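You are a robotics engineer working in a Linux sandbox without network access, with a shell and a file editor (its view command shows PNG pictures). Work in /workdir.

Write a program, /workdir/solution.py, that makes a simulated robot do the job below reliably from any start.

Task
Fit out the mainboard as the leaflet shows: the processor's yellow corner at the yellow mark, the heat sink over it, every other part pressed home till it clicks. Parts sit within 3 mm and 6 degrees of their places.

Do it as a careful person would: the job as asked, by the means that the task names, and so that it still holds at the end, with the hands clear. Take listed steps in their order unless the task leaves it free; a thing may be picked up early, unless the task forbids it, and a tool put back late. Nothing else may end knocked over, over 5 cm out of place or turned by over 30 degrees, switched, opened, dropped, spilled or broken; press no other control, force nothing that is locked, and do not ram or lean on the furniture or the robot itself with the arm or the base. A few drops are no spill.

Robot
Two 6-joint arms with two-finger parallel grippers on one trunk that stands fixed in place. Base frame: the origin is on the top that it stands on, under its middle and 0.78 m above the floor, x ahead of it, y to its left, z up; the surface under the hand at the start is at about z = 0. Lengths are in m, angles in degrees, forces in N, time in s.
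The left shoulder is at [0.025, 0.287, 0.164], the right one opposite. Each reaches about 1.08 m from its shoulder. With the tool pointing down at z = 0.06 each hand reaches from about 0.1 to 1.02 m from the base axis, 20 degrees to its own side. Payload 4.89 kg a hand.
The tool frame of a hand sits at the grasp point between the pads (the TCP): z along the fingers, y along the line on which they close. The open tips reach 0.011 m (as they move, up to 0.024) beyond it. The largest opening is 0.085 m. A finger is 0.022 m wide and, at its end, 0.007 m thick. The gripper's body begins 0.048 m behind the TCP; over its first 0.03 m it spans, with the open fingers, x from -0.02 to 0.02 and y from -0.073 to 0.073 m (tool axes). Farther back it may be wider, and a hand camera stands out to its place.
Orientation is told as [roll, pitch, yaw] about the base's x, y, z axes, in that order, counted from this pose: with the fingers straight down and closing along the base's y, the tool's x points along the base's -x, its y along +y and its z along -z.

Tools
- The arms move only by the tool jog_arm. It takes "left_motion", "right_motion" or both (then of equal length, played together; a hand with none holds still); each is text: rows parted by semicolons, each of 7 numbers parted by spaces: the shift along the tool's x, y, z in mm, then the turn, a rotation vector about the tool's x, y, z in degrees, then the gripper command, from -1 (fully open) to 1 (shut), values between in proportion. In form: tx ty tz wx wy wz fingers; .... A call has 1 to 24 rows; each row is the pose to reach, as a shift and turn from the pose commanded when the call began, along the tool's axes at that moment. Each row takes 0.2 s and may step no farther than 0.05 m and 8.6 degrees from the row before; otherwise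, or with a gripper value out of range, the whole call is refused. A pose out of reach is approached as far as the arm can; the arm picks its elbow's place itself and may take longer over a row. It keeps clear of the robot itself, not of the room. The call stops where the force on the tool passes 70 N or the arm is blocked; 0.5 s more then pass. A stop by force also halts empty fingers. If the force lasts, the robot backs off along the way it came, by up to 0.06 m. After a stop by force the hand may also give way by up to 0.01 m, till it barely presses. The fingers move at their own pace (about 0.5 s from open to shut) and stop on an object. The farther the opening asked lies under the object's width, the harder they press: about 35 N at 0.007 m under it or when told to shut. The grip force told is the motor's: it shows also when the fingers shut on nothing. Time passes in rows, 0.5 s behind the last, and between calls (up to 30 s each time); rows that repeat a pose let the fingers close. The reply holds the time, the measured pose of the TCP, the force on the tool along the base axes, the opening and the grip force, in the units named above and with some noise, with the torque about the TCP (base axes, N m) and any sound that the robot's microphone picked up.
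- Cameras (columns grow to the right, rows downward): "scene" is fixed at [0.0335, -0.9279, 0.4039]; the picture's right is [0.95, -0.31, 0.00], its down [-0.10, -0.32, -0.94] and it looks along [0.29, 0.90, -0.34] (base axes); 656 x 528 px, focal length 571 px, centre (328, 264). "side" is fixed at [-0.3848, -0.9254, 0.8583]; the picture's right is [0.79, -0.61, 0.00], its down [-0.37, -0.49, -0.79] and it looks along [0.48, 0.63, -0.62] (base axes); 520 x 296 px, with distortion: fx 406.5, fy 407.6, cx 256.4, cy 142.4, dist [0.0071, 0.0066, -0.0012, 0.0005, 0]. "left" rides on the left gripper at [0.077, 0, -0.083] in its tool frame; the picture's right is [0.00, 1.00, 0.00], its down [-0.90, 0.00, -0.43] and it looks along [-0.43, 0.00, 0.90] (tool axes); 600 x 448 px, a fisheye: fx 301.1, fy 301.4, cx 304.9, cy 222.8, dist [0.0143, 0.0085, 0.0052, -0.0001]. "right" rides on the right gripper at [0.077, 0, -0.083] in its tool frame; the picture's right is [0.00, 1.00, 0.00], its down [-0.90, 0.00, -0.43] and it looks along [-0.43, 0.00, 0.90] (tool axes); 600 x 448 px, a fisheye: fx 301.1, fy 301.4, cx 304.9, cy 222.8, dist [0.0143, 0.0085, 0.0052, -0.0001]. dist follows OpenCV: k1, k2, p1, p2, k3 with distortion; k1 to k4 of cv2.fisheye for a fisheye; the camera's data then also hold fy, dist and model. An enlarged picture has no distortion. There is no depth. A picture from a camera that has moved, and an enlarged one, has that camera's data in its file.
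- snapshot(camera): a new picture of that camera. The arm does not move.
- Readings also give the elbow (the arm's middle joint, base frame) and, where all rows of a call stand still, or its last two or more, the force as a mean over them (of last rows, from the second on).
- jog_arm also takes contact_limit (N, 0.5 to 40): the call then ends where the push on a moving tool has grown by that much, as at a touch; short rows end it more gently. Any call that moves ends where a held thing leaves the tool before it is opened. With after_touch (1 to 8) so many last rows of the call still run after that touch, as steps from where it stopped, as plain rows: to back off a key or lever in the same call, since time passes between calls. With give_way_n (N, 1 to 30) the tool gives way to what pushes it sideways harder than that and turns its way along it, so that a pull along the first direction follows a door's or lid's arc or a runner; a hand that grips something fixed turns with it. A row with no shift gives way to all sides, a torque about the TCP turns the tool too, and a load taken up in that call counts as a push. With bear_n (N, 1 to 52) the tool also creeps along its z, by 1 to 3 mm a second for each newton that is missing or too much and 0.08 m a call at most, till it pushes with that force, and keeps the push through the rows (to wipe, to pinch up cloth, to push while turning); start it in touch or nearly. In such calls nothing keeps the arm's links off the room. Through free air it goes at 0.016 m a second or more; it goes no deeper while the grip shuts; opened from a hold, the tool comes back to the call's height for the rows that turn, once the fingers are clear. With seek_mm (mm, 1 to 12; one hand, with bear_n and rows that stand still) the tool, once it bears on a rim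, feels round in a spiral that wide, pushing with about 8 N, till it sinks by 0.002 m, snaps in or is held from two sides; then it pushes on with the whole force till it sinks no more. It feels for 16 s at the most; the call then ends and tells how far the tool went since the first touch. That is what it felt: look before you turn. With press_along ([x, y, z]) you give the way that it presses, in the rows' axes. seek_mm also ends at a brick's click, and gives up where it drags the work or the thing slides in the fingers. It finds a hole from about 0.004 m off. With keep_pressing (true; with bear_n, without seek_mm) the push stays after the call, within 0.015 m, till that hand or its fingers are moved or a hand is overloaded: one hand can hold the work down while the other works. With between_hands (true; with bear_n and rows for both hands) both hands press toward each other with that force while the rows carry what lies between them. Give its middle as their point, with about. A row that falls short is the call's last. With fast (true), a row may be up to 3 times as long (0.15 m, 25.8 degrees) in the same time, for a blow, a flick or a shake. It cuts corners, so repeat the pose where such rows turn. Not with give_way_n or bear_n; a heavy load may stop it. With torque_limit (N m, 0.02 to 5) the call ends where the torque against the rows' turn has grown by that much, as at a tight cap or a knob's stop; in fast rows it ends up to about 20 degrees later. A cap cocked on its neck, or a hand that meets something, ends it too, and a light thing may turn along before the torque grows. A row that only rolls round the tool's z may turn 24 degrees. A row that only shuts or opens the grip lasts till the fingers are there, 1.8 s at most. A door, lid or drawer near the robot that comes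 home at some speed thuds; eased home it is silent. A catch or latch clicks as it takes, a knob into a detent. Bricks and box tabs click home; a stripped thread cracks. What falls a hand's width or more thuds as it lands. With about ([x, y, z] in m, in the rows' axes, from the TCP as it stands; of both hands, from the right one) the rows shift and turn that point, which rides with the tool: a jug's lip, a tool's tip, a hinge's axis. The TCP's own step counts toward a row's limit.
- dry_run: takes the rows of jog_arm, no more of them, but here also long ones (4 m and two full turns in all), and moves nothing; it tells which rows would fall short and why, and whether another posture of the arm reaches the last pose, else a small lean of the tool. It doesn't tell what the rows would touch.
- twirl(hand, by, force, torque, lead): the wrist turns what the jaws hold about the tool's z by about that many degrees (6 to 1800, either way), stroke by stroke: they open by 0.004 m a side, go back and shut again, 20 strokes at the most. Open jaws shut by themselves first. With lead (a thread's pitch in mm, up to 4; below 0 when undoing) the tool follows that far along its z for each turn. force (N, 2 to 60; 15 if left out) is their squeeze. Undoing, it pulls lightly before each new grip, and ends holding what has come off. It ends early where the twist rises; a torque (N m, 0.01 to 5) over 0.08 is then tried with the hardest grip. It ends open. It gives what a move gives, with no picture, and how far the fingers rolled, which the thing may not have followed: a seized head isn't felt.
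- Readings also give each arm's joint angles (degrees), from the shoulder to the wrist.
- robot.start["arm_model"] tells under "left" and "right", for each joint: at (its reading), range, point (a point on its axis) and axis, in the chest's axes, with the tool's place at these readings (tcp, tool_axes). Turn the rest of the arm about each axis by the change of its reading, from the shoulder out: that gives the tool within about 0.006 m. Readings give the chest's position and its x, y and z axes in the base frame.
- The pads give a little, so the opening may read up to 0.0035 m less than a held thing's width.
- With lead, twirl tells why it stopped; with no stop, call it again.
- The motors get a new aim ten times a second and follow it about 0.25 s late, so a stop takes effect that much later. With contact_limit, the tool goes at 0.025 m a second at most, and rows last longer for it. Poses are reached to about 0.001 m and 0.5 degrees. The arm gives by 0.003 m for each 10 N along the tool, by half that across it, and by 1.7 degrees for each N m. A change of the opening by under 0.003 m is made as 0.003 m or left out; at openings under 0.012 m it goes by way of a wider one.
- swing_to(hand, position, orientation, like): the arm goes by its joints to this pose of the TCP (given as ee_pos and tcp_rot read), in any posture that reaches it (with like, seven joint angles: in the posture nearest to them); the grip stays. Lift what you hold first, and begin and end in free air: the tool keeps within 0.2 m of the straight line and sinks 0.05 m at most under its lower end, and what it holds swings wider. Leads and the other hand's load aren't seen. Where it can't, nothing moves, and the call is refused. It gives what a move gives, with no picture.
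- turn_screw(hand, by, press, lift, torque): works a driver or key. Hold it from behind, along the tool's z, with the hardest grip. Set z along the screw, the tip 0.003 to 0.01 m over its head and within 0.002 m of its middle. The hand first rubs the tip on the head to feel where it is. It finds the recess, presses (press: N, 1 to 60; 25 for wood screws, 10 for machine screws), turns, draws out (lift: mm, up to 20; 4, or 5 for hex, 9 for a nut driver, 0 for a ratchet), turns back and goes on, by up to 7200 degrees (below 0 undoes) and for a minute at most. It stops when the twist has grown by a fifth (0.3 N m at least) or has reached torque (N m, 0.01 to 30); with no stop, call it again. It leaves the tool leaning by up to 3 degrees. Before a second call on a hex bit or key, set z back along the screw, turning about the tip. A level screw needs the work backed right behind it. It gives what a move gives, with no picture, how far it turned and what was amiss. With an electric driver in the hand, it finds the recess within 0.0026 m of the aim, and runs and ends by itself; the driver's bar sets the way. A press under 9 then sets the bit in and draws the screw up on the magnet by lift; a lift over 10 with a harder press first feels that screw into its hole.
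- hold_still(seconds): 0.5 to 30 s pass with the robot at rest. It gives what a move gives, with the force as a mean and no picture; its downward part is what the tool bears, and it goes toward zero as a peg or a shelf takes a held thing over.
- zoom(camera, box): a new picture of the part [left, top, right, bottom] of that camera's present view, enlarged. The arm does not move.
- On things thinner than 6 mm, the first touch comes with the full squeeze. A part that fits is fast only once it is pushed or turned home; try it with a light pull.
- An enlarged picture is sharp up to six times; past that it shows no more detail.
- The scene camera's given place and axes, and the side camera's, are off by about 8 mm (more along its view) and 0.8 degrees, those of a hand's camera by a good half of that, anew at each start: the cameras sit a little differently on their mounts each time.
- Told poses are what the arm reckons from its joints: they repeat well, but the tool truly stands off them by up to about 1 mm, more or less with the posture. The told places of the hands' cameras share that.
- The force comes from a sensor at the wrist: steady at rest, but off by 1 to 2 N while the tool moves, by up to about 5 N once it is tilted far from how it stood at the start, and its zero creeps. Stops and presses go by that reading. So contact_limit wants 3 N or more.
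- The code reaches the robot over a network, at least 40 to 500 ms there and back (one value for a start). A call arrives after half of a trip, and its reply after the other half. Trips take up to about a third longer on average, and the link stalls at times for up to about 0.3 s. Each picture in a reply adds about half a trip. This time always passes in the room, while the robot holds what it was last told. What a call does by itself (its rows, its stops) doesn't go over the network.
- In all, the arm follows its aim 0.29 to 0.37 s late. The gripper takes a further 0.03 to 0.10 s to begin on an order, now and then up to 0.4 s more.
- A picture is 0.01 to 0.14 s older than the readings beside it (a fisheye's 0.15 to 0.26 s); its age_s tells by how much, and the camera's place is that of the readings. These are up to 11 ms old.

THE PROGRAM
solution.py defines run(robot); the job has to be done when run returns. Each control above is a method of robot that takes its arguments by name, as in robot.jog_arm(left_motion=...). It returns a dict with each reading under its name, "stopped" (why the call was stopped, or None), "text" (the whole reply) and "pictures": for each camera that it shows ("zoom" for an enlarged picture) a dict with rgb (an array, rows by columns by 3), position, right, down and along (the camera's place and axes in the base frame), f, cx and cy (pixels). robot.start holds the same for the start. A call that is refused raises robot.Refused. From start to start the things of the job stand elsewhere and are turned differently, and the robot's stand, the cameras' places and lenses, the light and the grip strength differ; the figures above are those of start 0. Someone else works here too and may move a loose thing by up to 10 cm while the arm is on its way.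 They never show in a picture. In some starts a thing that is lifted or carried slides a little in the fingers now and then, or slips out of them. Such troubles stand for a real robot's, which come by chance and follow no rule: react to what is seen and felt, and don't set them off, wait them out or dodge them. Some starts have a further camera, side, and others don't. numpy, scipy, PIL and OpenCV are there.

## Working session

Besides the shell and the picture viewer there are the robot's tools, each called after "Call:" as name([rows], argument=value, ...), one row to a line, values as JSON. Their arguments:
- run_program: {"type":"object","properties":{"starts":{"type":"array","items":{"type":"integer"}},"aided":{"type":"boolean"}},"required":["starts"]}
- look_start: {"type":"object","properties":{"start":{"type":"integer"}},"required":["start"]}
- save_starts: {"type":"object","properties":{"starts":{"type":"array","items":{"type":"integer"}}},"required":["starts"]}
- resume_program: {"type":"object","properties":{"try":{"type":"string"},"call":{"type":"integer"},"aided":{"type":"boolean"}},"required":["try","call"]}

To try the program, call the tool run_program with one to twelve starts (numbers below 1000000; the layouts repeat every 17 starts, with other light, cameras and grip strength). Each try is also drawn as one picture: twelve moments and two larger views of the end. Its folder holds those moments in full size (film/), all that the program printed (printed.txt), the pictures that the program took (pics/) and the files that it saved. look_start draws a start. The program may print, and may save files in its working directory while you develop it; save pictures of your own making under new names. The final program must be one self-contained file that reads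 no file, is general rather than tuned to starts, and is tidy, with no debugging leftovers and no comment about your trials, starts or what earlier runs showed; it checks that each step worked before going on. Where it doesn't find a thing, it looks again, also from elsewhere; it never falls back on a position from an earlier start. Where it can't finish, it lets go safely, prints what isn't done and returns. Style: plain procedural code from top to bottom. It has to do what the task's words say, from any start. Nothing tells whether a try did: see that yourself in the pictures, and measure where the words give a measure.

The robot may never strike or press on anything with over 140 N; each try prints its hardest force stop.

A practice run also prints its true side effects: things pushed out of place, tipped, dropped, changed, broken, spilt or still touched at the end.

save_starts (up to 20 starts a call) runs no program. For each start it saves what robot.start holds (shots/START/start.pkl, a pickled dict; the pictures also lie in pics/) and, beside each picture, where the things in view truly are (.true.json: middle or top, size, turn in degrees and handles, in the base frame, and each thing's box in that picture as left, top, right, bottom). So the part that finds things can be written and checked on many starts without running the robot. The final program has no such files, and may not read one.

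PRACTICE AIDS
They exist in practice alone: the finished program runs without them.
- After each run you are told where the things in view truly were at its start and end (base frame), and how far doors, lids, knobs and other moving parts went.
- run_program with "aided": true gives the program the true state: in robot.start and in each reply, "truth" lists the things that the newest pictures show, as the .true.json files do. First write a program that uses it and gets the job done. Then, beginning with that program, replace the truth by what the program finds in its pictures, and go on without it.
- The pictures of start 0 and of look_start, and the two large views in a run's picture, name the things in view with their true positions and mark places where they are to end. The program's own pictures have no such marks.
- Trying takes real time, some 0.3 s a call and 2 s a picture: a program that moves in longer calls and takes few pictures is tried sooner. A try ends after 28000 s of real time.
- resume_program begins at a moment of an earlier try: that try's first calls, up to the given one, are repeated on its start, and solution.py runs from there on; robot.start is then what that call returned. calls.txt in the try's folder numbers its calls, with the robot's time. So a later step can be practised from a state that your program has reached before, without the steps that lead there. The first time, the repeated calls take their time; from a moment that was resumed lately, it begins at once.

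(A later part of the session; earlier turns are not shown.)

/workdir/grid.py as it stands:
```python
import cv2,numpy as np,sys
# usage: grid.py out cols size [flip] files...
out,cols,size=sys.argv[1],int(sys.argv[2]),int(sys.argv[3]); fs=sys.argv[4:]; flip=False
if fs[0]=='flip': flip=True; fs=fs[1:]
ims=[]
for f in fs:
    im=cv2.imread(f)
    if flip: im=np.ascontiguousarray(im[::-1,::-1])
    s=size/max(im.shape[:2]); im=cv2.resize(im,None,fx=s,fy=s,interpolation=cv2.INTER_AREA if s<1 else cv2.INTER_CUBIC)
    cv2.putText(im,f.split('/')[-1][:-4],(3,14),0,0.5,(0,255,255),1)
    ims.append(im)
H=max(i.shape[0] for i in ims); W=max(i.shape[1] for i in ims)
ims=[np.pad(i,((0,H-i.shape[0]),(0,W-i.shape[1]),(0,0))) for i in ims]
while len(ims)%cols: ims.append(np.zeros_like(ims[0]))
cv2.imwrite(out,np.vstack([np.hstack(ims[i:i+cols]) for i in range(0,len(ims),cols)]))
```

```bash
cd /workdir; pkill -f 'ps.log' ; cat lib.py; cut -c1-220 runs/014_start0/log.txt
```

```text
import glob,os,sys,json
for f in sorted(glob.glob('/workdir/src/*.py')): exec(compile(open(f).read(),f,'exec'))
exec(open('/workdir/dbg.py').read())
def DEBUG(*a):
    if VERB: print(*a)
VERB=True
def loadv(pat,M=None):
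    vs=[]
    for f in sorted(glob.glob(pat)):
        v=pickle.load(open(f,'rb')); v['file']=f
        if 'jpg' in v: v['rgb']=np.ascontiguousarray(cv2.imdecode(v.pop('jpg'),1)[:,:,::-1])
        v['told']=v['tool']@CAMERA
        if M is not None: v['pose']=v['tool']@M[v['hand']]
        vs.append(v)
    return vs
def sheet(ims,cols,out='/workdir/v/t.png',size=None):
    if size: ims=[cv2.resize(i,None,fx=size/max(i.shape),fy=size/max(i.shape),interpolation=cv2.INTER_AREA) for i in ims]
    H=max(i.shape[0] for i in ims); W=max(i.shape[1] for i in ims)
    ims=[np.pad(i,((0,H-i.shape[0]+2),(0,W-i.shape[1]+2),(0,0))) for i in ims]
    while len(ims)%cols: ims.append(np.zeros_like(ims[0]))
    cv2.imwrite(out,np.vstack([np.hstack(ims[i:i+cols]) for i in range(0,len(ims),cols)]))
def fit_params(gen,par,views,reaches=(2,1.5,1,.7,.5,.4),spacing=0.7,pervw=0.0):
    """gen(**par)-> list of pieces in the base frame"""
    names=list(par); x=np.array([par[k] for k in names],float); x0=x.copy(); I=np.eye(4)
    for reach in reaches:
        sh=make_shape(gen(**dict(zip(names,x))),spacing); seen=[]
        for k,v in enumerate(views):
            ch=visible_edges(sh,I,v)
            if len(ch)>3: seen.append((ch,*match_edges(sh,I,v,ch,reach),np.tile(v['pose'][:3,3],(len(ch),1))))
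        ch,N,cl,E=(np.concatenate(c) for c in zip(*seen))
        def res(x):
            V=np.vstack(gen(**dict(zip(names,x)))); e=sh['ends'][ch]; P=V[e[:,0]]+sh['share'][ch]*(V[e[:,1]]-V[e[:,0]])
            return np.r_[np.sum(N*(P-E),1)*np.sqrt(cl),(x-x0)*0.03]
        x=least_squares(res,x,loss='cauchy',f_scale=0.25*reach,max_nfev=8,bounds=(x0-50,x0+50)).x
    r=res(x)[:len(ch)]
    print({k:round(float(v),2) for k,v in zip(names,x)},'score %.2f'%np.mean(cl*np.exp(-(r/.35)**2)))
    return make_shape(gen(**dict(zip(names,x))),1.0)
def placed(pieces,x,y,z=0,yaw=0,T=None):
    M=shift(x,y,z)@turn(EZ,yaw)@(np.eye(4) if T is None else T); return [apply(M,p) for p in pieces]
def load_survey(s,run="013"):
    M=pickle.load(open(f'runs/{run}_start{s}/mount.pk','rb'))
    vs=loadv(f'runs/{run}_start{s}/sur_*.pkl',M)
    for v in vs: v['covers']=np.vstack([v['arms'],carried(v['tool'],finger_solids(v['opening'],v['opening']))])
    return vs
def mosaic(vs,low,high,z,pitch,how='median'):
    g=level_grid(low,high,z,pitch); out=[]
    for v in vs:
        px=project(v,g); ok=in_picture(v,px); ok&=sample(cmask(v),px/6)<.01
        im=sample(v['rgb'],px).astype('f4'); im[~ok]=np.nan; out.append(im)
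    return np.nan_to_num(np.nanmedian(out,axis=0)).astype('u1')
def cmask(v):
    px=level_grid((0,0),(600,600),0,6)[...,:2].reshape(-1,2); eye=v['pose'][:3,3]; r=rays(v,px); r=r*(eye[2]/np.maximum(-r[:,2:],.2))
    return behind(v['covers'],eye+r,eye).reshape(100,100).astype('f4')
def truth(s):
    out=[]
    for f in glob.glob(f'/workdir/shots/{s%17}/pics/*.true.json'):
        for t in json.load(open(f))['things']:
            if not any(t['name']==u['name'] and np.linalg.norm(np.subtract(t['centre'],u['centre']))<.004 for u in out): out.append(t)
    return out
def whynot(name):
    T=things[name]['pose']; k=things[name]['kind']; turns=np.array(HANDLING[k]['turns'])
    if HANDLING[k]['turns'] is SPINS: turns=turn(EZ,heading(T[2,:3]))@turns
    print(name,middle_of(name).round(0),'up',T[2,:3],'z',T[:3,2],'lowest %.1f'%apply(T,KINDS[k]['shape']['corners'])[:,2].min(),{n:round(float(g),1) for n in things if n!=name and (g:=gap(solids_of(name),solids_of(n),25))<25})
    for h in HANDS:
        ar=all_round(h,[name]); best=[]; known={}
        for g in HANDLING[k]['grasps']:
            if gap(carried(g["pose"], finger_solids(g["width"] + 2, g["width"] + 6)), KINDS[k]['solids'], 1) < 0.9: continue
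            for n,t in enumerate(turns):
                if lean_costs((T@t)[None],g,62,0)[0]<9 and abs((T@t@g['pose'])[2,1])<.5:
                    tool=T@t@g['pose']; key=(n,g['way'])
                    if key not in known: known[key]=min(arm_room(h,p,ar) for p in (tool,tool@shift(z=-45)))
                    best.append((min(known[key]/3,gap(carried(tool,finger_solids(g['width'],g['width']+4)),ar,4)-.5),round(known[key]),g['way'],n))
        best.sort(key=lambda b:-b[0]); print('   ',h,[(round(float(b[0]),1),*b[1:]) for b in best[:3]],'ways ok',sorted({b[2][1] for b in best if b[0]>0}))
[56] find board [0.53, 0.45, 0.45]
[105] mount [ 1.14 -1.52  7.7  -0.03  0.09 -0.04] 1380 0.05 0.68
[105] fingers [ 0.52 -0.03 -0.14] 0.77
[153] mount [ 2.03 -1.19  1.1  -0.28 -0.02  0.35] 1752 0.05 0.54
[153] fingers [0.   0.04 0.51] 0.81
[153] find blue card [0.18, 0.18, 0.17]
[153] note missing []
[189] 045_close_processor 2 [1.51, 1.39, 1.02] at [ 287.7 -214.4   17.1] up [-0. -0.  1.] x [1.   0.02 0.  ]
[189] == PLAN processor right (0, 0, 1) cost 1.81 to board [ 0.  0. 17.  0.  0.  0.] cpu 101
[192] 046_pre_processor moved [-0.3  0.1 -0.   0.   0.  -0. ] score 0.77
[195] down [ 287.5 -214.5   37.8] F [-0.5 -0.4  0.5] w 51.9  
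[197] shut [ 287.5 -214.5   38.2] F [-0.6  0.1 -0.2] w 37.2  
[198] lifted [ 287.5 -214.4   62.7] F [-0.6 -0.3 -0.8] w 37.2  
[201] 047_hand_processor moved [ 0.   0.1 -0.2  0.3 -0.  -0.1] score 0.78
[201] 048_seat_board moved [-0.3  0.3 -0.2 -0.   0.   0. ] score 0.69
[204] touch [395.1   0.   39.9] F [-1.5 -1.4  3.2] w 37.2  [ 0.3  0.1 -0.6  0.2  0.1 -0.2]
[206] open [395.1  -0.1  40.1] F [-0.1 -0.3 -0.4] w 46.9  
[211] 049_seated_processor moved [-0.2 -0.4  0.8  0.3  0.6 -0. ] score 0.79
[211] note offset [-0.18 -0.06  0.07  0.54  0.65 -0.22]
[211] note DONE processor
[217] 050_close_regulator1 2 [1.19, 1.11, 1.11] at [ 334.6 -263.5   15. ] up [ 1.   -0.04 -0.  ] x [-0. -0. -1.]
[217] == PLAN regulator heat sink 1 left (1, 60, 0) cost 2.00 to None [ 185. -255.    0.    0.    0.  180.] cpu 104
[235] 051_pre_regulator1 moved [-0.  -0.   0.  -0.   0.  -0.1] score 0.31
[238] down [ 347.3 -264.    36.2] F [-0.7  0.   0.2] w 56.3  
[239] shut [ 347.3 -264.    36.3] F [-0.8 -0.1  0. ] w 0.0  
[242] note TROUBLE regulator heat sink 1 missed
[254] find regulator heat sink 1 [0.0]
[254] 052_close_regulator1 2 [0.0] at [ 334.5 -263.5   15. ] up [ 1.   -0.04 -0.  ] x [0. 0. 1.]
[254] note searching regulator heat sink 1 0
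[269] 053_close_regulator1 2 [1.24, 1.24, 1.24] at [ 328.8 -332.8   15. ] up [ 1.   -0.03 -0.  ] x [-0.  0. -1.]
[269] == PLAN regulator heat sink 1 left (1, -60, 1) cost 2.00 to None [ 185. -255.    0.    0.    0.    0.] cpu 110
[281] 054_pre_regulator1 moved [-0.1 -0.8 -0.1 -0.  -0.  -0.1] score 0.84
[284] down [ 340.6 -333.4   36.1] F [-0.9 -0.2  0.1] w 56.1  
[286] shut [ 340.8 -333.4   36.5] F [-0.8 -0.1 -0.1] w 42.0  
[287] lifted [ 340.6 -333.6   61. ] F [-0.8 -0.2 -0.6] w 42.0  
[296] 055_hand_regulator1 moved [ 0.2  0.   0.   0.  -0.3 -0. ] score 0.75
[299] touch [ 163.4 -255.4   24. ] F [2.1 0.6 1.8] w 42.0 touch [ 0.2 -0.4 -0.2 -0.1 -0.1  0. ]
[300] open [ 163.6 -254.5   23.9] F [1.8 0.2 1.2] w 51.9  
[321] 056_close_regulator1 2 [1.27, 1.17, 1.17] at [ 184.6 -255.1   12. ] up [-0. -0.  1.] x [-1. -0. -0.]
[321] == PLAN regulator heat sink 1 left (0, 0, 1) cost 0.92 to board [ 65.  26.  14.   0.   0. 180.] cpu 112
[336] 057_pre_regulator1 moved [ 0.5 -0.3 -0.   0.1  0.   0. ] score 0.82
[339] down [ 185.4 -255.6   33.9] F [ 0.2 -0.2  0.7] w 27.9  
[340] shut [ 185.5 -255.5   33.9] F [0.3 0.1 0.4] w 14.1  
[342] lifted [ 185.3 -255.5   58.5] F [-0.5 -0.5 -0.7] w 14.1  
[345] 058_hand_regulator1 moved [ 0.   0.2 -0.6 -0.6 -0.  -0. ] score 0.82
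[345] 059_seat_board moved [ 0.  -0.1 -0.1  0.  -0.  -0. ] score 0.68
[349] touch [460.1  25.5  50.8] F [-0.3 -0.5  0.9] w 14.1 touch [ 0.  -0.1  2.3  0.  -0.1  0.1]
[350] press [460.   25.7  47.9] F [-2.3  1.1  8.8] w 14.1 heard: snap  
[350] light [460.   25.7  47.9] F [-2.3  1.1  8.8] w 14.1 heard: snap  [ 0.2 -0.3 -0.6  0.  -0.2  0.1]
[352] open [459.9  25.7  47.9] F [-0.6 -0.3  0.8] w 24.0  
[358] 060_seated_regulator1 moved [-0.   0.   0.7 -0.1 -0.3 -0.2] score 0.82
[358] note offset [-0.13  0.15  0.   -0.11 -0.1  -0.11]
[358] note DONE regulator heat sink
[377] 061_close_regulator2 2 [1.12, 1.12, 1.02] at [ 339.7 -169.9   10. ] up [ 0.18 -0.94  0.3 ] x [ 0.01 -0.3  -0.95]
[377] == PLAN regulator heat sink 2 right (1, 60, 0) cost 2.00 to None [ 185. -255.   -0.    0.    0.   90.] cpu 117
[382] 062_pre_regulator2 moved [-0.7  0.2  0.2  0.   0.   0.1] score 0.78
[385] down [ 340.4 -175.5   33.9] F [-0.5 -0.6  0.1] w 56.1  
[387] shut [ 340.5 -175.6   34.2] F [-0.5 -0.5  0.1] w 42.0  
[388] lifted [ 340.6 -175.7   58.9] F [-0.4 -0.8 -1.2] w 42.0  
[392] 063_hand_regulator2 moved [-0.   0.4  0.1  0.2 -0.1 -0. ] score 0.64
[396] touch [ 185.1 -234.6   25.1] F [ 1.2 -0.8  0.8] w 42.0 touch [-0.3 -0.   0.3 -0.  -0.1 -0.2]
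[397] open [ 185.1 -234.6   25. ] F [ 1.1 -0.9 -0.1] w 51.9  
[405] 064_close_regulator2 2 [1.27, 1.17, 1.17] at [ 185.1 -255.1   12. ] up [ 0. -0.  1.] x [ 0. -1. -0.]
[405] == PLAN regulator heat sink 2 left (0, 0, 1) cost 0.92 to board [ 65. -26.  14.   0.   0.   0.] cpu 119
[421] 065_pre_regulator2 moved [ 0.1  0.3 -0.1 -0.   0.1 -0. ] score 0.83
[423] down [ 185.8 -255.4   33.5] F [-0.2 -0.4 -0.1] w 27.5  
[424] shut [ 186.1 -255.4   33.7] F [-0.2 -0.5  0.1] w 14.1  
[426] lifted [ 186.  -255.1   59. ] F [ 0.  -0.3  0.1] w 14.1  
[430] 066_hand_regulator2 moved [ 0.   0.1 -0.2  0.4 -0.  -0. ] score 0.81
[430] 067_seat_board moved [-0.1  0.2 -0.1 -0.  -0.   0. ] score 0.70
[433] touch [460.7 -25.6  49. ] F [-0.3 -1.   1.6] w 14.1 touch [ 0.7 -0.6  1.1 -0.1 -0.  -0.3]
[435] press [460.7 -25.7  48.8] F [-2.2  0.4  7.9] w 14.1  
[435] light [460.7 -25.7  48.8] F [-2.2  0.4  7.9] w 14.1  [ 0.6 -0.7  0.9 -0.   0.1 -0.2]
[437] press [460.3 -25.7  46.3] F [-7.6  4.6 30.3] w 14.1 heard: snap  
[437] pressed [460.3 -25.7  46.3] F [-7.6  4.6 30.3] w 14.1 heard: snap  [ 0.3 -0.8 -1.6 -0.2 -0.  -0.2]
[439] open [460.2 -25.7  46.4] F [-0.3 -0.2  0.1] w 20.9  
[445] 068_seated_regulator2 moved [ 0.1  0.2 -0.2  0.4  0.2 -0.1] score 0.72
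[445] note offset [ 0.24 -0.33 -1.87  0.23  0.2  -0.23]
[445] note DONE regulator heat sink
[460] 069_close_chipset 2 [1.08, 1.08, 1.08] at [ 308.3 -400.1   12.4] up [ 0.   -0.19  0.98] x [ 0.85 -0.52 -0.1 ]
[460] == PLAN chipset heat sink right (1, 15, 0) cost 1.29 to board [-115.  -80.   14.    0.    0.    0.] cpu 123
[464] 070_pre_chipset moved [ 0.5 -0.   0.1 -0.   0.  -0.2] score 0.86
[466] down [ 314.5 -408.3   36. ] F [-0.8 -0.8 -0.4] w 48.0  
[468] shut [ 314.5 -408.4   36.1] F [-0.8 -1.  -0.4] w 34.1  
[470] lifted [ 314.5 -408.3   60.3] F [-0.4 -0.6 -1.8] w 34.1  
[473] 071_hand_chipset moved [ 0.  -0.   0.2  0.  -0.1  0. ] score 0.84
[473] 072_seat_board moved [-0.  -0.2 -0.1  0.   0.  -0. ] score 0.65
[476] touch [287.3 -80.6  48.3] F [-0.1 -0.7  0.9] w 34.1 touch [ 0.4 -0.2  0.8  0.1 -0.  -0. ]
[478] press [287.8 -80.3  44.5] F [-3.2 -6.4 27.4] w 34.1 heard: snap  
[478] pressed [287.8 -80.3  44.5] F [-3.2 -6.4 27.4] w 34.1 heard: snap  [ 0.8 -0.1 -2.9 -0.1  0.3  0. ]
[479] open [287.7 -80.3  44.5] F [ 0.3 -0.9 -0.4] w 44.0  
[485] 073_seated_chipset moved [-0.6 -0.3  0.  -1.2 -0.2 -0. ] score 0.65
[485] note offset [ 0.11 -0.73 -2.97 -1.32  0.03 -0.03]
[485] note DONE chipset heat sink
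[492] 074_close_beeper 2 [1.09, 1.09, 0.95] at [ 634.1 -313.2    7. ] up [ 0.98 -0.21  0.  ] x [ 0. -0. -1.]
[492] == PLAN beeper right (1, 90, 1) cost 2.00 to None [ 662. -332.    7.  -35.  -85.  -35.] cpu 130
[500] 075_pre_beeper moved [ 0.1  0.1 -0.   0.   0.  -0.1] score 0.70
[503] down [ 636.4 -313.7   28.6] F [-0.1 -0.7  0.2] w 28.4  
[504] shut [ 636.5 -313.7   28.6] F [-0.1 -0.5  0.1] w 14.1  
[506] lifted [ 636.9 -313.5   53.5] F [-0.1 -0.9 -1.1] w 14.1  
[511] 076_hand_beeper moved [-0.  -0.  -0.  -0.2 -0.2 -0. ] score 0.64
[514] touch [ 658.6 -328.1   28.3] F [-0.2 -1.   0.9] w 14.1 touch [-0.3  0.3 -0.   0.1 -0.3  0. ]
[516] open [ 658.6 -328.1   28.2] F [-0.3 -1.1  0.4] w 24.4  
[522] 077_close_beeper 2 [1.16, 1.16, 1.05] at [ 661.8 -328.5    7. ] up [-0.7   0.71  0.  ] x [-0.  0. -1.]
[522] == PLAN beeper right (1, -45, 0) cost 2.63 to tray [ 100. -144.   15.    0.    0.   90.] cpu 132
[527] 078_pre_beeper moved [ 0.1 -0.  -0.  -0.  -0.  -0. ] score 0.73
[530] down [ 651.4 -318.2   25.8] F [-0.1 -0.4  0.2] w 27.5  
[531] shut [ 651.3 -318.3   25.7] F [-0.1 -0.3  0.3] w 14.1  
[533] lifted [ 651.  -318.    51.3] F [ 0.  -0.5 -0.4] w 14.1  
[537] 079_hand_beeper moved [-0.1 -0.  -0.5 -0.7  0.   0.1] score 0.71
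[537] 080_seat_tray moved [ 0.3  0.3 -0.  -0.  -0.  -0. ] score 0.57
[540] touch [ 391.  -374.7   33. ] F [-1.1 -0.8 -0.2] w 14.1 touch [-0.1 -0.   0.1  0.   0.   0.1]
[542] open [ 391.  -374.7   32.9] F [-1.4 -0.7 -0.5] w 24.4  
[549] 081_close_beeper 2 [1.34, 0.97] at [ 390.6 -356.    17.9] up [-0. -0.  1.] x [1.   0.08 0.  ]
[549] == PLAN beeper right (1, 0, 1) cost 2.33 to board [ -91.  -46.   19.   -0.   -0. -150.] cpu 134
[551] 082_pre_beeper moved [-0.6  0.1 -0.2 -0.  -0.1  0. ] score 0.87
[554] down [ 390.2 -355.8   42. ] F [-0.4 -0.9  0.1] w 28.4  
[555] shut [ 390.2 -355.8   42.1] F [ 0.1 -0.9  0.7] w 13.6  
[556] lifted [ 389.8 -355.8   66.6] F [-0.2 -0.8 -1.2] w 13.6  
[559] 083_hand_beeper moved [ 0.3  0.1 -0.1  0.5 -0.8  0. ] score 0.59
[559] 084_seat_board moved [ 0.3 -0.  -0.  -0.   0.   0.1] score 0.69
[562] touch [304.4 -46.4  48.2] F [ 0.1 -0.9  0.9] w 13.6 touch [ 0.5  0.2  1.5  0.1 -0.   0.1]
[564] press [304.7 -46.1  48. ] F [-1.9 -2.6  8.6] w 13.6  
[564] light [304.7 -46.1  48. ] F [-1.9 -2.6  8.6] w 13.6  [0.1 0.1 1.3 0.1 0.1 0.2]
[566] press [305.1 -45.9  42.9] F [-2.7 -4.3 28.1] w 13.6 heard: snap  
[566] pressed [305.1 -45.9  42.9] F [-2.7 -4.3 28.1] w 13.6 heard: snap  [-0.5  0.2 -3.8  0.1  0.4  0.2]
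[567] open [305.  -46.   42.8] F [-0.4 -0.7  0.3] w 23.1  
[574] 085_seated_beeper moved [-0.5 -0.2  3.5  0.3 -0.  -0. ] score 0.89
[574] note offset [ 0.34 -0.13 -0.38  0.38 -0.43 -0.  ]
[574] note DONE beeper
[580] 086_close_coincell 2 [1.62, 1.14] at [ 288.5 -272.3   16.4] up [-0. -0.  1.] x [0.98 0.18 0.  ]
[580] == PLAN coin cell left (1, 0, 1) cost 2.76 to board [-129.  -26.   17.   -0.   -0. -150.] cpu 135
[595] 087_pre_coincell moved [ 0.6 -0.3 -0.  -0.   0.1 -0. ] score 0.78
[597] down [ 290.2 -273.3   39. ] F [-0.5  0.   0.3] w 34.3  
[598] shut [ 290.  -273.3   39.4] F [-0.2  0.   1.1] w 20.0  
[600] lifted [ 289.8 -273.2   63.8] F [ 0.1 -0.5  0.3] w 20.0  
[602] !! jog left stopped in row 3 (left hand): the held thing left the tool; the commanded pose is now the measured one [] [ 282. -191.   71.]
[602] lost [ 282.5 -191.    70.6] F [-0.6 -1.1  0.8] w 0.0 stopped in row 3 (left hand): the held thing left the tool; the commanded pose is now the measured one 
[602]    TEXT: left joints allow a turn about the tool's z of: [240.0, -100.0] | stopped in row 3 (left hand): the held thing left the tool; the commanded pose is now the measured one
[602] note TROUBLE coin cell stopped in row 3 (left hand): the held thing left the tool; the commanded pose is now the measured one
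[620] find coin cell [0.0, 0.0]
[620] 088_close_coincell 2 [0.0, 0.0] at [ 281.7 -191.3   12. ] up [0. 0. 1.] x [-0.97 -0.24  0.  ]
[620] note searching coin cell 0
[636] 089_close_coincell 2 [1.07, 1.06, 0.86] at [ 285.3 -260.3   13.8] up [-0.16  0.41  0.9 ] x [-0.99 -0.07 -0.15]
[636] note no move coin cell
[641] 090_close_coincell 2 [1.07, 1.01, 0.86] at [ 285.8 -260.5   13.6] up [0.12 0.51 0.85] x [-0.99  0.16  0.05]
[641] note no move coin cell
[647] 091_close_coincell 2 [0.87, 0.86, 0.61] at [ 285.3 -260.1   15. ] up [0.05 0.62 0.78] x [-0.12 -0.77  0.62]
[647] note no move coin cell
```

```bash
cd /workdir; for s in 1; do awk '/DONE beeper/{f=1} f' runs/014_start$s/log.txt | cut -c1-200; done
```

```text
[519] note DONE beeper
[526] 083_close_coincell 2 [1.61, 1.14] at [ 280.2 -280.1   16.4] up [-0.  0.  1.] x [ 1.   -0.02  0.  ]
[526] == PLAN coin cell left (1, 0, 1) cost 2.76 to board [-129.  -26.   17.   -0.   -0. -150.] cpu 100
[541] 084_pre_coincell moved [ 0.1 -0.1 -0.1 -0.   0.   0. ] score 0.79
[544] down [ 281.6 -280.5   39.3] F [-0.3 -1.1 -0.1] w 33.9  
[545] shut [ 281.4 -280.4   39.2] F [-0.4 -1.1  0.4] w 20.0  
[546] lifted [ 281.3 -280.4   64.3] F [ 0.6 -0.1 -0.3] w 20.0  
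[549] 085_hand_coincell moved [ 0.2  0.1  0.2 -0.2  0.3  0. ] score 0.71
[549] 086_seat_board moved [ 0.2  0.2 -0.1  0.  -0.  -0. ] score 0.60
[552] touch [267.  -26.1  44.2] F [-0.4 -0.7  1.5] w 20.0 touch [ 0.2  0.8  2.9  0.2 -0.2 -0.1]
[554] open [266.9 -26.   44.1] F [-0.3 -0.7  1.2] w 30.4  
[560] 087_seated_coincell moved [-0.4  0.7 -1.3 -0.4  2.1  0. ] score 0.87
[560] note offset [-0.09  0.11  1.58 -0.74  2.18 -0.01]
[563] tips [266.1 -25.9  45.7] F [-0.1 -0.5  1.1] w 0.0 touch 
[564] press [266.2 -26.3  44. ] F [-5.4  6.7 31.1] w 0.0 heard: snap  
[571] 088_seated_coincell moved [-0.1 -0.3 -0.9  1.   0.1 -0. ] score 0.88
[571] note offset [-0.17 -0.15  0.7   0.24  2.24  0.  ]
[571] note DONE coin cell
[578] 089_close_stick1 2 [1.51, 1.28, 1.07] at [327.9 203.   26. ] up [0. 0. 1.] x [ 1.   -0.07 -0.  ]
[578] == PLAN memory stick 1 left (1, 0, 0) cost 0.93 to board [ -5. -66.  14.   0.   0.   0.] cpu 102
[583] 090_pre_stick1 moved [-0.2 -0.3 -0.  -0.  -0.  -0. ] score 0.82
[586] down [327.4 202.5  54.3] F [0.4 0.  1. ] w 15.1  
[587] shut [327.4 202.5  54.2] F [-0.5 -0.4  0.9] w 5.2  
[589] lifted [327.2 202.6  79.1] F [-0.2 -0.2 -0.5] w 5.2  
[592] 091_hand_stick1 moved [-0.3 -0.  -0.1 -0.   0.6  0.1] score 0.61
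[592] 092_seat_board moved [ 0.1 -0.4  0.  -0.  -0.   0. ] score 0.70
[595] touch [390.1 -66.4  65.8] F [ 0.4 -0.7 -0.3] w 5.2 touch [ 0.2 -0.   5.4  0.1 -0.1 -0. ]
[597] press [390.1 -66.5  65.3] F [-1.8  0.8  7.5] w 5.2  
[597] light [390.1 -66.5  65.3] F [-1.8  0.8  7.5] w 5.2  [ 0.3 -0.1  4.9  0.1 -0.2 -0. ]
[599] press [390.8 -66.9  58.6] F [-4.5  4.6 29.1] w 5.2 heard: snap  
[599] pressed [390.8 -66.9  58.6] F [-4.5  4.6 29.1] w 5.2 heard: snap  [ 1.2 -0.5 -1.8  0.1 -0.4 -0. ]
[601] open [390.8 -66.7  58.6] F [-0.4 -0.9  0.7] w 14.8  
[608] 093_seated_stick1 moved [-0.  -0.   1.5  0.1  0.2 -0. ] score 0.79
[608] note offset [ 1.19 -0.91 -0.26  0.17 -0.14 -0.05]
[608] note DONE memory stick
[614] 094_close_stick2 2 [1.33, 1.13, 1.07] at [331.4 256.9  26. ] up [0. 0. 1.] x [ 1.   -0.07 -0.  ]
[614] == PLAN memory stick 2 left (1, 0, 0) cost 0.93 to board [ -5. -88.  14.   0.   0.   0.] cpu 103
[618] 095_pre_stick2 moved [-0.1 -0.3  0.   0.1  0.  -0. ] score 0.83
[620] down [331.4 256.5  54.5] F [ 0.1 -0.8  0.6] w 14.8  
[622] shut [331.3 256.5  54.4] F [ 0.1 -1.   0.6] w 5.2  
[623] lifted [330.9 256.8  79.3] F [ 0.3 -0.2 -1.4] w 5.2  
[627] 096_hand_stick2 moved [-0.2 -0.  -0.1 -0.   0.6  0.1] score 0.59
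[627] 097_seat_board moved [ 0.4 -0.5  0.   0.  -0.   0.1] score 0.66
[630] touch [390.3 -88.3  68.7] F [-0.5  0.2 -1. ] w 5.2 touch [-0.2 -0.1  8.1 -0.2 -0.   0. ]
[632] press [390.2 -88.5  65.8] F [-3.1  1.9  8.7] w 5.2  
[632] light [390.2 -88.5  65.8] F [-3.1  1.9  8.7] w 5.2  [-0.1 -0.2  5.2 -0.1 -0.2  0. ]
[634] press [391.  -88.9  58.4] F [-6.1  6.6 28.5] w 5.2 heard: snap  
[634] pressed [391.  -88.9  58.4] F [-6.1  6.6 28.5] w 5.2 heard: snap  [ 0.8 -0.5 -2.2 -0.  -0.3  0. ]
[636] open [391.  -88.7  58.5] F [-0.3 -0.2  0.1] w 9.9  
[642] 098_seated_stick2 moved [-0.4 -0.3  0.9 -2.5  0.4 -0.1] score 0.62
[642] note offset [ 0.77 -2.07 -1.24 -2.52  0.08  0.03]
[647] 099_close_stick2 2 [0.98, 0.68, 0.66] at [390.7 -88.4  30.7] up [-0. -0.  1.] x [1. 0. 0.]
[647] == PLAN memory stick 2 left (1, 0, 0) cost 0.93 to board [ -5. -88.  14.   0.   0.   0.] cpu 106
[650] 100_pre_stick2 moved [ 0.  -0.3  0.   0.1  0.   0. ] score 0.86
[653] down [390.9 -88.8  59.3] F [0.1 0.  0.2] w 9.6  
[654] shut [391.  -88.6  59.3] F [-0.5  0.5  0.5] w 5.2  
[656] lifted [391.  -89.2  83.5] F [-0.5 -0.4 -4.5] w 5.2  
[657] 101_hand_stick2 moved [ 0.  -0.   0.  -0.   0.2  0.1] score 0.59
[657] 102_seat_board moved [ 0.1 -0.6  0.1 -0.   0.  -0. ] score 0.32
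[661] touch [390.3 -88.6  59.6] F [ 0.3 -1.1 -0.7] w 5.2  [ 0.2 -0.3 -1.1 -0.2 -0.2  0.1]
[662] press [390.3 -88.9  58.9] F [-6.6  4.1 27.9] w 5.2  
[665] press [390.6 -88.5  49.2] F [-1.2  2.6 28.4] w 5.2  
[668] press [390.8 -88.7  45. ] F [-1.5  5.2 45.9] w 5.2  
[669] pressed [390.9 -88.6  45. ] F [-3.1  2.6 45.8] w 5.2  [  1.3  -0.5 -15.7  -0.5  -0.8   0.2]
[672] open [390.6 -88.3  45.3] F [-0.2 -1.3  0.1] w 11.9  
[678] 103_seated_stick2 moved [ 0.3  0.2 -0.1 -0.4  0.4  0.6] score 0.29
[678] note offset [  1.45  -1.   -15.69  -0.92  -0.37   0.81]
[681] tips [391.9 -89.9  74.2] F [-0.7 -0.3  1.1] w 0.0 touch 
[682] press [391.7 -90.7  74.1] F [-5.6  1.  32.2] w 0.0  
[685] press [391.9 -91.2  74. ] F [-6.9  0.9 42.9] w 0.0  
[688] press [391.9 -91.6  73.7] F [-6.6  1.  51.6] w 0.0  
[696] 104_seated_stick2 moved [-0.1  0.  -0.3  0.2 -0.  -0.8] score 0.43
[696] note offset [  1.35  -0.88 -16.    -0.68  -0.41   0.02]
[698] tips [390.8 -89.5  74.1] F [-0.2  0.1  1.4] w 0.0 touch 
[700] press [390.9 -91.1  73.9] F [-9.9  0.4 33. ] w 0.0  
[703] press [390.8 -91.2  73.8] F [-6.  0. 41.] w 0.0  
[706] press [390.7 -92.7  73.5] F [-4.8 -1.5 49.2] w 0.0  
[713] 105_seated_stick2 moved [ 0.1  0.1  1.7 -0.2 -0.2 -0.2] score 0.36
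[713] note offset [  1.52  -0.89 -14.32  -0.9   -0.65  -0.18]
[716] tips [391.7 -89.5  74.1] F [-0.4 -1.   0.8] w 0.0 touch 
[718] press [391.6 -90.5  74. ] F [-5.6  0.7 31.8] w 0.0  
[721] press [391.5 -91.3  74. ] F [-5.1  0.6 40.9] w 0.0  
[724] press [391.4 -91.8  73.9] F [-4.3  0.2 51.3] w 0.0  
[726] !! jog left stopped in row 4 (left hand): the held thing left the tool; the commanded pose is now the measured one [] [389. -89.  96.]
[730] 106_close_stick2 2 [0.75, 0.69, 0.66] at [397.6 -73.1  25. ] up [ 0.   -1.   -0.01] x [1.   0.   0.01]
[730] note no move memory stick 2
[739] 107_close_stick4 2 [1.59, 1.43, 1.13] at [334.1 283.7  26. ] up [0. 0. 1.] x [ 1.   -0.07 -0.  ]
[739] == PLAN memory stick 4 left (1, 0, 0) cost 0.93 to None [610. 345.   0.   0.   0.   0.] cpu 110
[746] 108_pre_stick4 moved [ 0.2 -0.1  0.  -0.   0.   0.1] score 0.84
[749] down [334.1 283.8  53.9] F [-0.5 -0.5  0. ] w 19.1  
[750] shut [334.1 283.7  53.9] F [-0.5 -0.1  0.4] w 5.2  
[752] lifted [333.9 283.4  78.9] F [ 0.1 -0.6 -0.7] w 5.2  
[754] 109_hand_stick4 moved [-0.1  0.  -0.   0.   0.1  0.1] score 0.59
[758] touch [609.8 344.3  46.1] F [ 0.  -0.6  0.8] w 5.2 touch [ 0.1 -0.7  0.4 -0.1  0.   0.1]
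[759] open [609.8 344.3  46. ] F [-0.1 -0.7  0.3] w 14.8  
[766] 110_close_stick4 2 [0.99, 0.99, 0.99] at [608.8 362.2   2.6] up [ 0.  1. -0.] x [ 1. -0. -0.]
[773] 111_close_stick3 2 [1.5, 1.38, 1.05] at [329.1 229.9  26. ] up [0. 0. 1.] x [ 1.   -0.07 -0.  ]
[773] == PLAN memory stick 3 left (1, 0, 0) cost 0.93 to board [ -5. -88.  14.   0.   0.   0.] cpu 112
[776] 112_pre_stick3 moved [ 0.1 -0.2  0.   0.1  0.   0. ] score 0.85
[778] down [329.1 229.9  54.7] F [0.2 0.1 0.8] w 19.1  
[780] shut [329.  229.9  54.8] F [0.  0.  1.1] w 5.2  
[781] lifted [329.  230.   79.9] F [ 0.5  0.1 -0.6] w 5.2  
[785] note putting back fell short
[788] note putting back fell short
[788] note putting back fell short
[788] note putting back fell short
[788] note putting back fell short
[791] 113_hand_stick3 moved [-0.1 -0.1  0.  -0.1  0.2  0.1] score 0.62
[794] touch [509.7 469.5  44.4] F [ 0.2 -1.2 -0.1] w 5.2  [-0.4 -0.3 -2.1 -0.2  0.   0.3]
[795] open [509.7 469.5  44.3] F [ 0.2 -1.4  0.3] w 14.8  
[797] note TROUBLE memory stick 3 fell short
[802] 114_close_stick3 2 [1.15, 0.4, 0.4] at [510.2 469.7  18.3] up [ 0. -0.  1.] x [0.75 0.66 0.  ]
[802] == PLAN memory stick 3 left (1, 0, 1) cost 0.93 to board [ -5. -88.  14.   0.   0.   0.] cpu 114
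[812] 115_pre_stick3 moved [-0.1 -0.   0.1  0.   0.1  0. ] score 0.90
[815] down [510.8 469.8  45.8] F [-0.1 -0.6  0.8] w 19.1  
[816] shut [510.8 469.7  45.8] F [ 0.2 -0.7  1.5] w 5.2  
[818] lifted [510.8 469.5  70.5] F [ 0.6 -0.7 -1. ] w 5.2  
[822] note putting back fell short
[827] note putting back fell short
[828] 116_hand_stick3 moved [ 0.2  0.1 -0.1  0.5 -0.6  0. ] score 0.48
[831] touch [511.  470.3  43.5] F [ 0.4 -0.4 -0.8] w 5.2  [ 0.2 -0.3 -2.3  0.2  0.1  0.1]
[833] open [511.1 470.3  43.4] F [ 0.4 -0.3 -0.3] w 14.8  
[834] note TROUBLE memory stick 3 fell short
[841] 117_close_stick2 2 [0.66, 0.65, 0.65] at [ 390.1 -103.    18. ] up [0.02 0.91 0.42] x [ 1.   -0.01 -0.02]
[841] note no move memory stick 2
[851] 118_close_stick4 2 [1.1, 1.1, 1.1] at [608.4 362.6   2.6] up [-0.  1. -0.] x [ 1.  0. -0.]
[851] note no move memory stick 4
[859] 119_close_stick2 2 [0.67, 0.66, 0.66] at [416.4 -72.6  23.6] up [ 0. -1.  0.] x [-1. -0.  0.]
[859] note searching memory stick 2 0
[882] 120_close_stick2 2 [0.62, 0.61, 0.6] at [389.9 -94.6  23.4] up [ 0.   -0.89 -0.46] x [ 1.  0. -0.]
[882] == PLAN memory stick 2 NONE cpu 131
[892] 121_close_stick4 2 [1.01, 1.01, 1.01] at [608.4 362.8   2.6] up [-0.  1. -0.] x [ 1.  0. -0.]
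[892] note no move memory stick 4
[900] 122_close_stick2 2 [0.76, 0.74, 0.74] at [389.3 -84.1  27.7] up [-0.    1.   -0.09] x [1. 0. 0.]
[900] == PLAN memory stick 2 NONE cpu 134
[909] 123_close_stick3 2 [1.15, 0.38, 0.38] at [509.6 469.3  17.9] up [ 0. -0.  1.] x [0.75 0.66 0.  ]
[909] == PLAN memory stick 3 left (1, 15, 0) cost 0.91 to board [ -5. -88.  14.   0.   0.   0.] cpu 135
[912] 124_pre_stick3 moved [-0.2 -0.2  0.   0.  -0.   0.1] score 0.91
[914] down [513.2 472.7  45.2] F [ 0.2 -0.7  0.1] w 19.1  
[916] shut [513.2 472.8  45.3] F [ 0.1 -0.8  0.4] w 5.2  
[917] lifted [513.5 472.8  70.4] F [-0.2 -0.3 -1. ] w 5.2  
[922] note putting back fell short
[926] note putting back fell short
[928] 125_hand_stick3 moved [-0.   0.   0.1 -0.   0.   0.1] score 0.60
[931] touch [514.2 473.1  42.5] F [0.1 0.1 0.3] w 5.2  [ 0.1 -0.3 -2.7  0.2 -0.2  0.1]
[932] open [514.2 473.1  42.5] F [0.1 0.5 0.5] w 14.8  
[933] note TROUBLE memory stick 3 fell short
[939] 126_close_stick3 2 [1.15, 0.39, 0.39] at [509.6 469.4  17.9] up [ 0.   -0.01  1.  ] x [0.75 0.66 0.  ]
[939] == PLAN memory stick 3 left (1, -15, 1) cost 0.91 to board [ -5. -88.  14.   0.   0.   0.] cpu 137
[949] 127_pre_stick3 moved [-0.2 -0.1  0.   0.   0.   0.1] score 0.92
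[952] down [504.5 465.5  44.9] F [-0.1 -1.6  0.1] w 19.7  
[953] shut [504.6 465.6  45. ] F [-0.1 -1.2  0.5] w 5.2  
[954] lifted [504.8 465.3  70. ] F [-0.1 -0.9 -1.9] w 5.2  
[959] note putting back fell short
[964] note putting back fell short
[965] 128_hand_stick3 moved [-0.3 -0.3  0.2 -0.8  0.8  0.1] score 0.67
[968] touch [506.2 466.3  44.3] F [ 0.1 -0.9 -0.2] w 5.2 touch [ 0.7 -0.3 -0.4 -0.   0.2  0. ]
[969] open [506.2 466.3  44.3] F [ 0.3 -1.1 -0.6] w 14.8  
[971] note TROUBLE memory stick 3 fell short
[978] 129_close_stick2 2 [0.66, 0.65, 0.63] at [ 390.9 -102.2   16.9] up [0.01 0.85 0.52] x [ 1.   -0.   -0.02]
[978] note no move memory stick 2
```

```bash
cd /workdir; ls runs/014_start0 | head -5; ls runs/014_start0 | tail -12;  python3 grid.py v/t.png 3 500 runs/014_start0/051_pre_regulator1a.jpg runs/014_start0/087_pre_coincella.jpg runs/014_start0/089_close_coincell?.jpg runs/014_start0/091_close_coincell?.jpg
```

```text
001_cal_left01.pkl
002_cal_left02.pkl
003_cal_left03.pkl
004_cal_left04.pkl
005_cal_left05.pkl
film
film.png
log.txt
pics
printed.txt
solution.py
state00.pk
state01.pk
state02.pk
state03.pk
state04.pk
state05.pk
```

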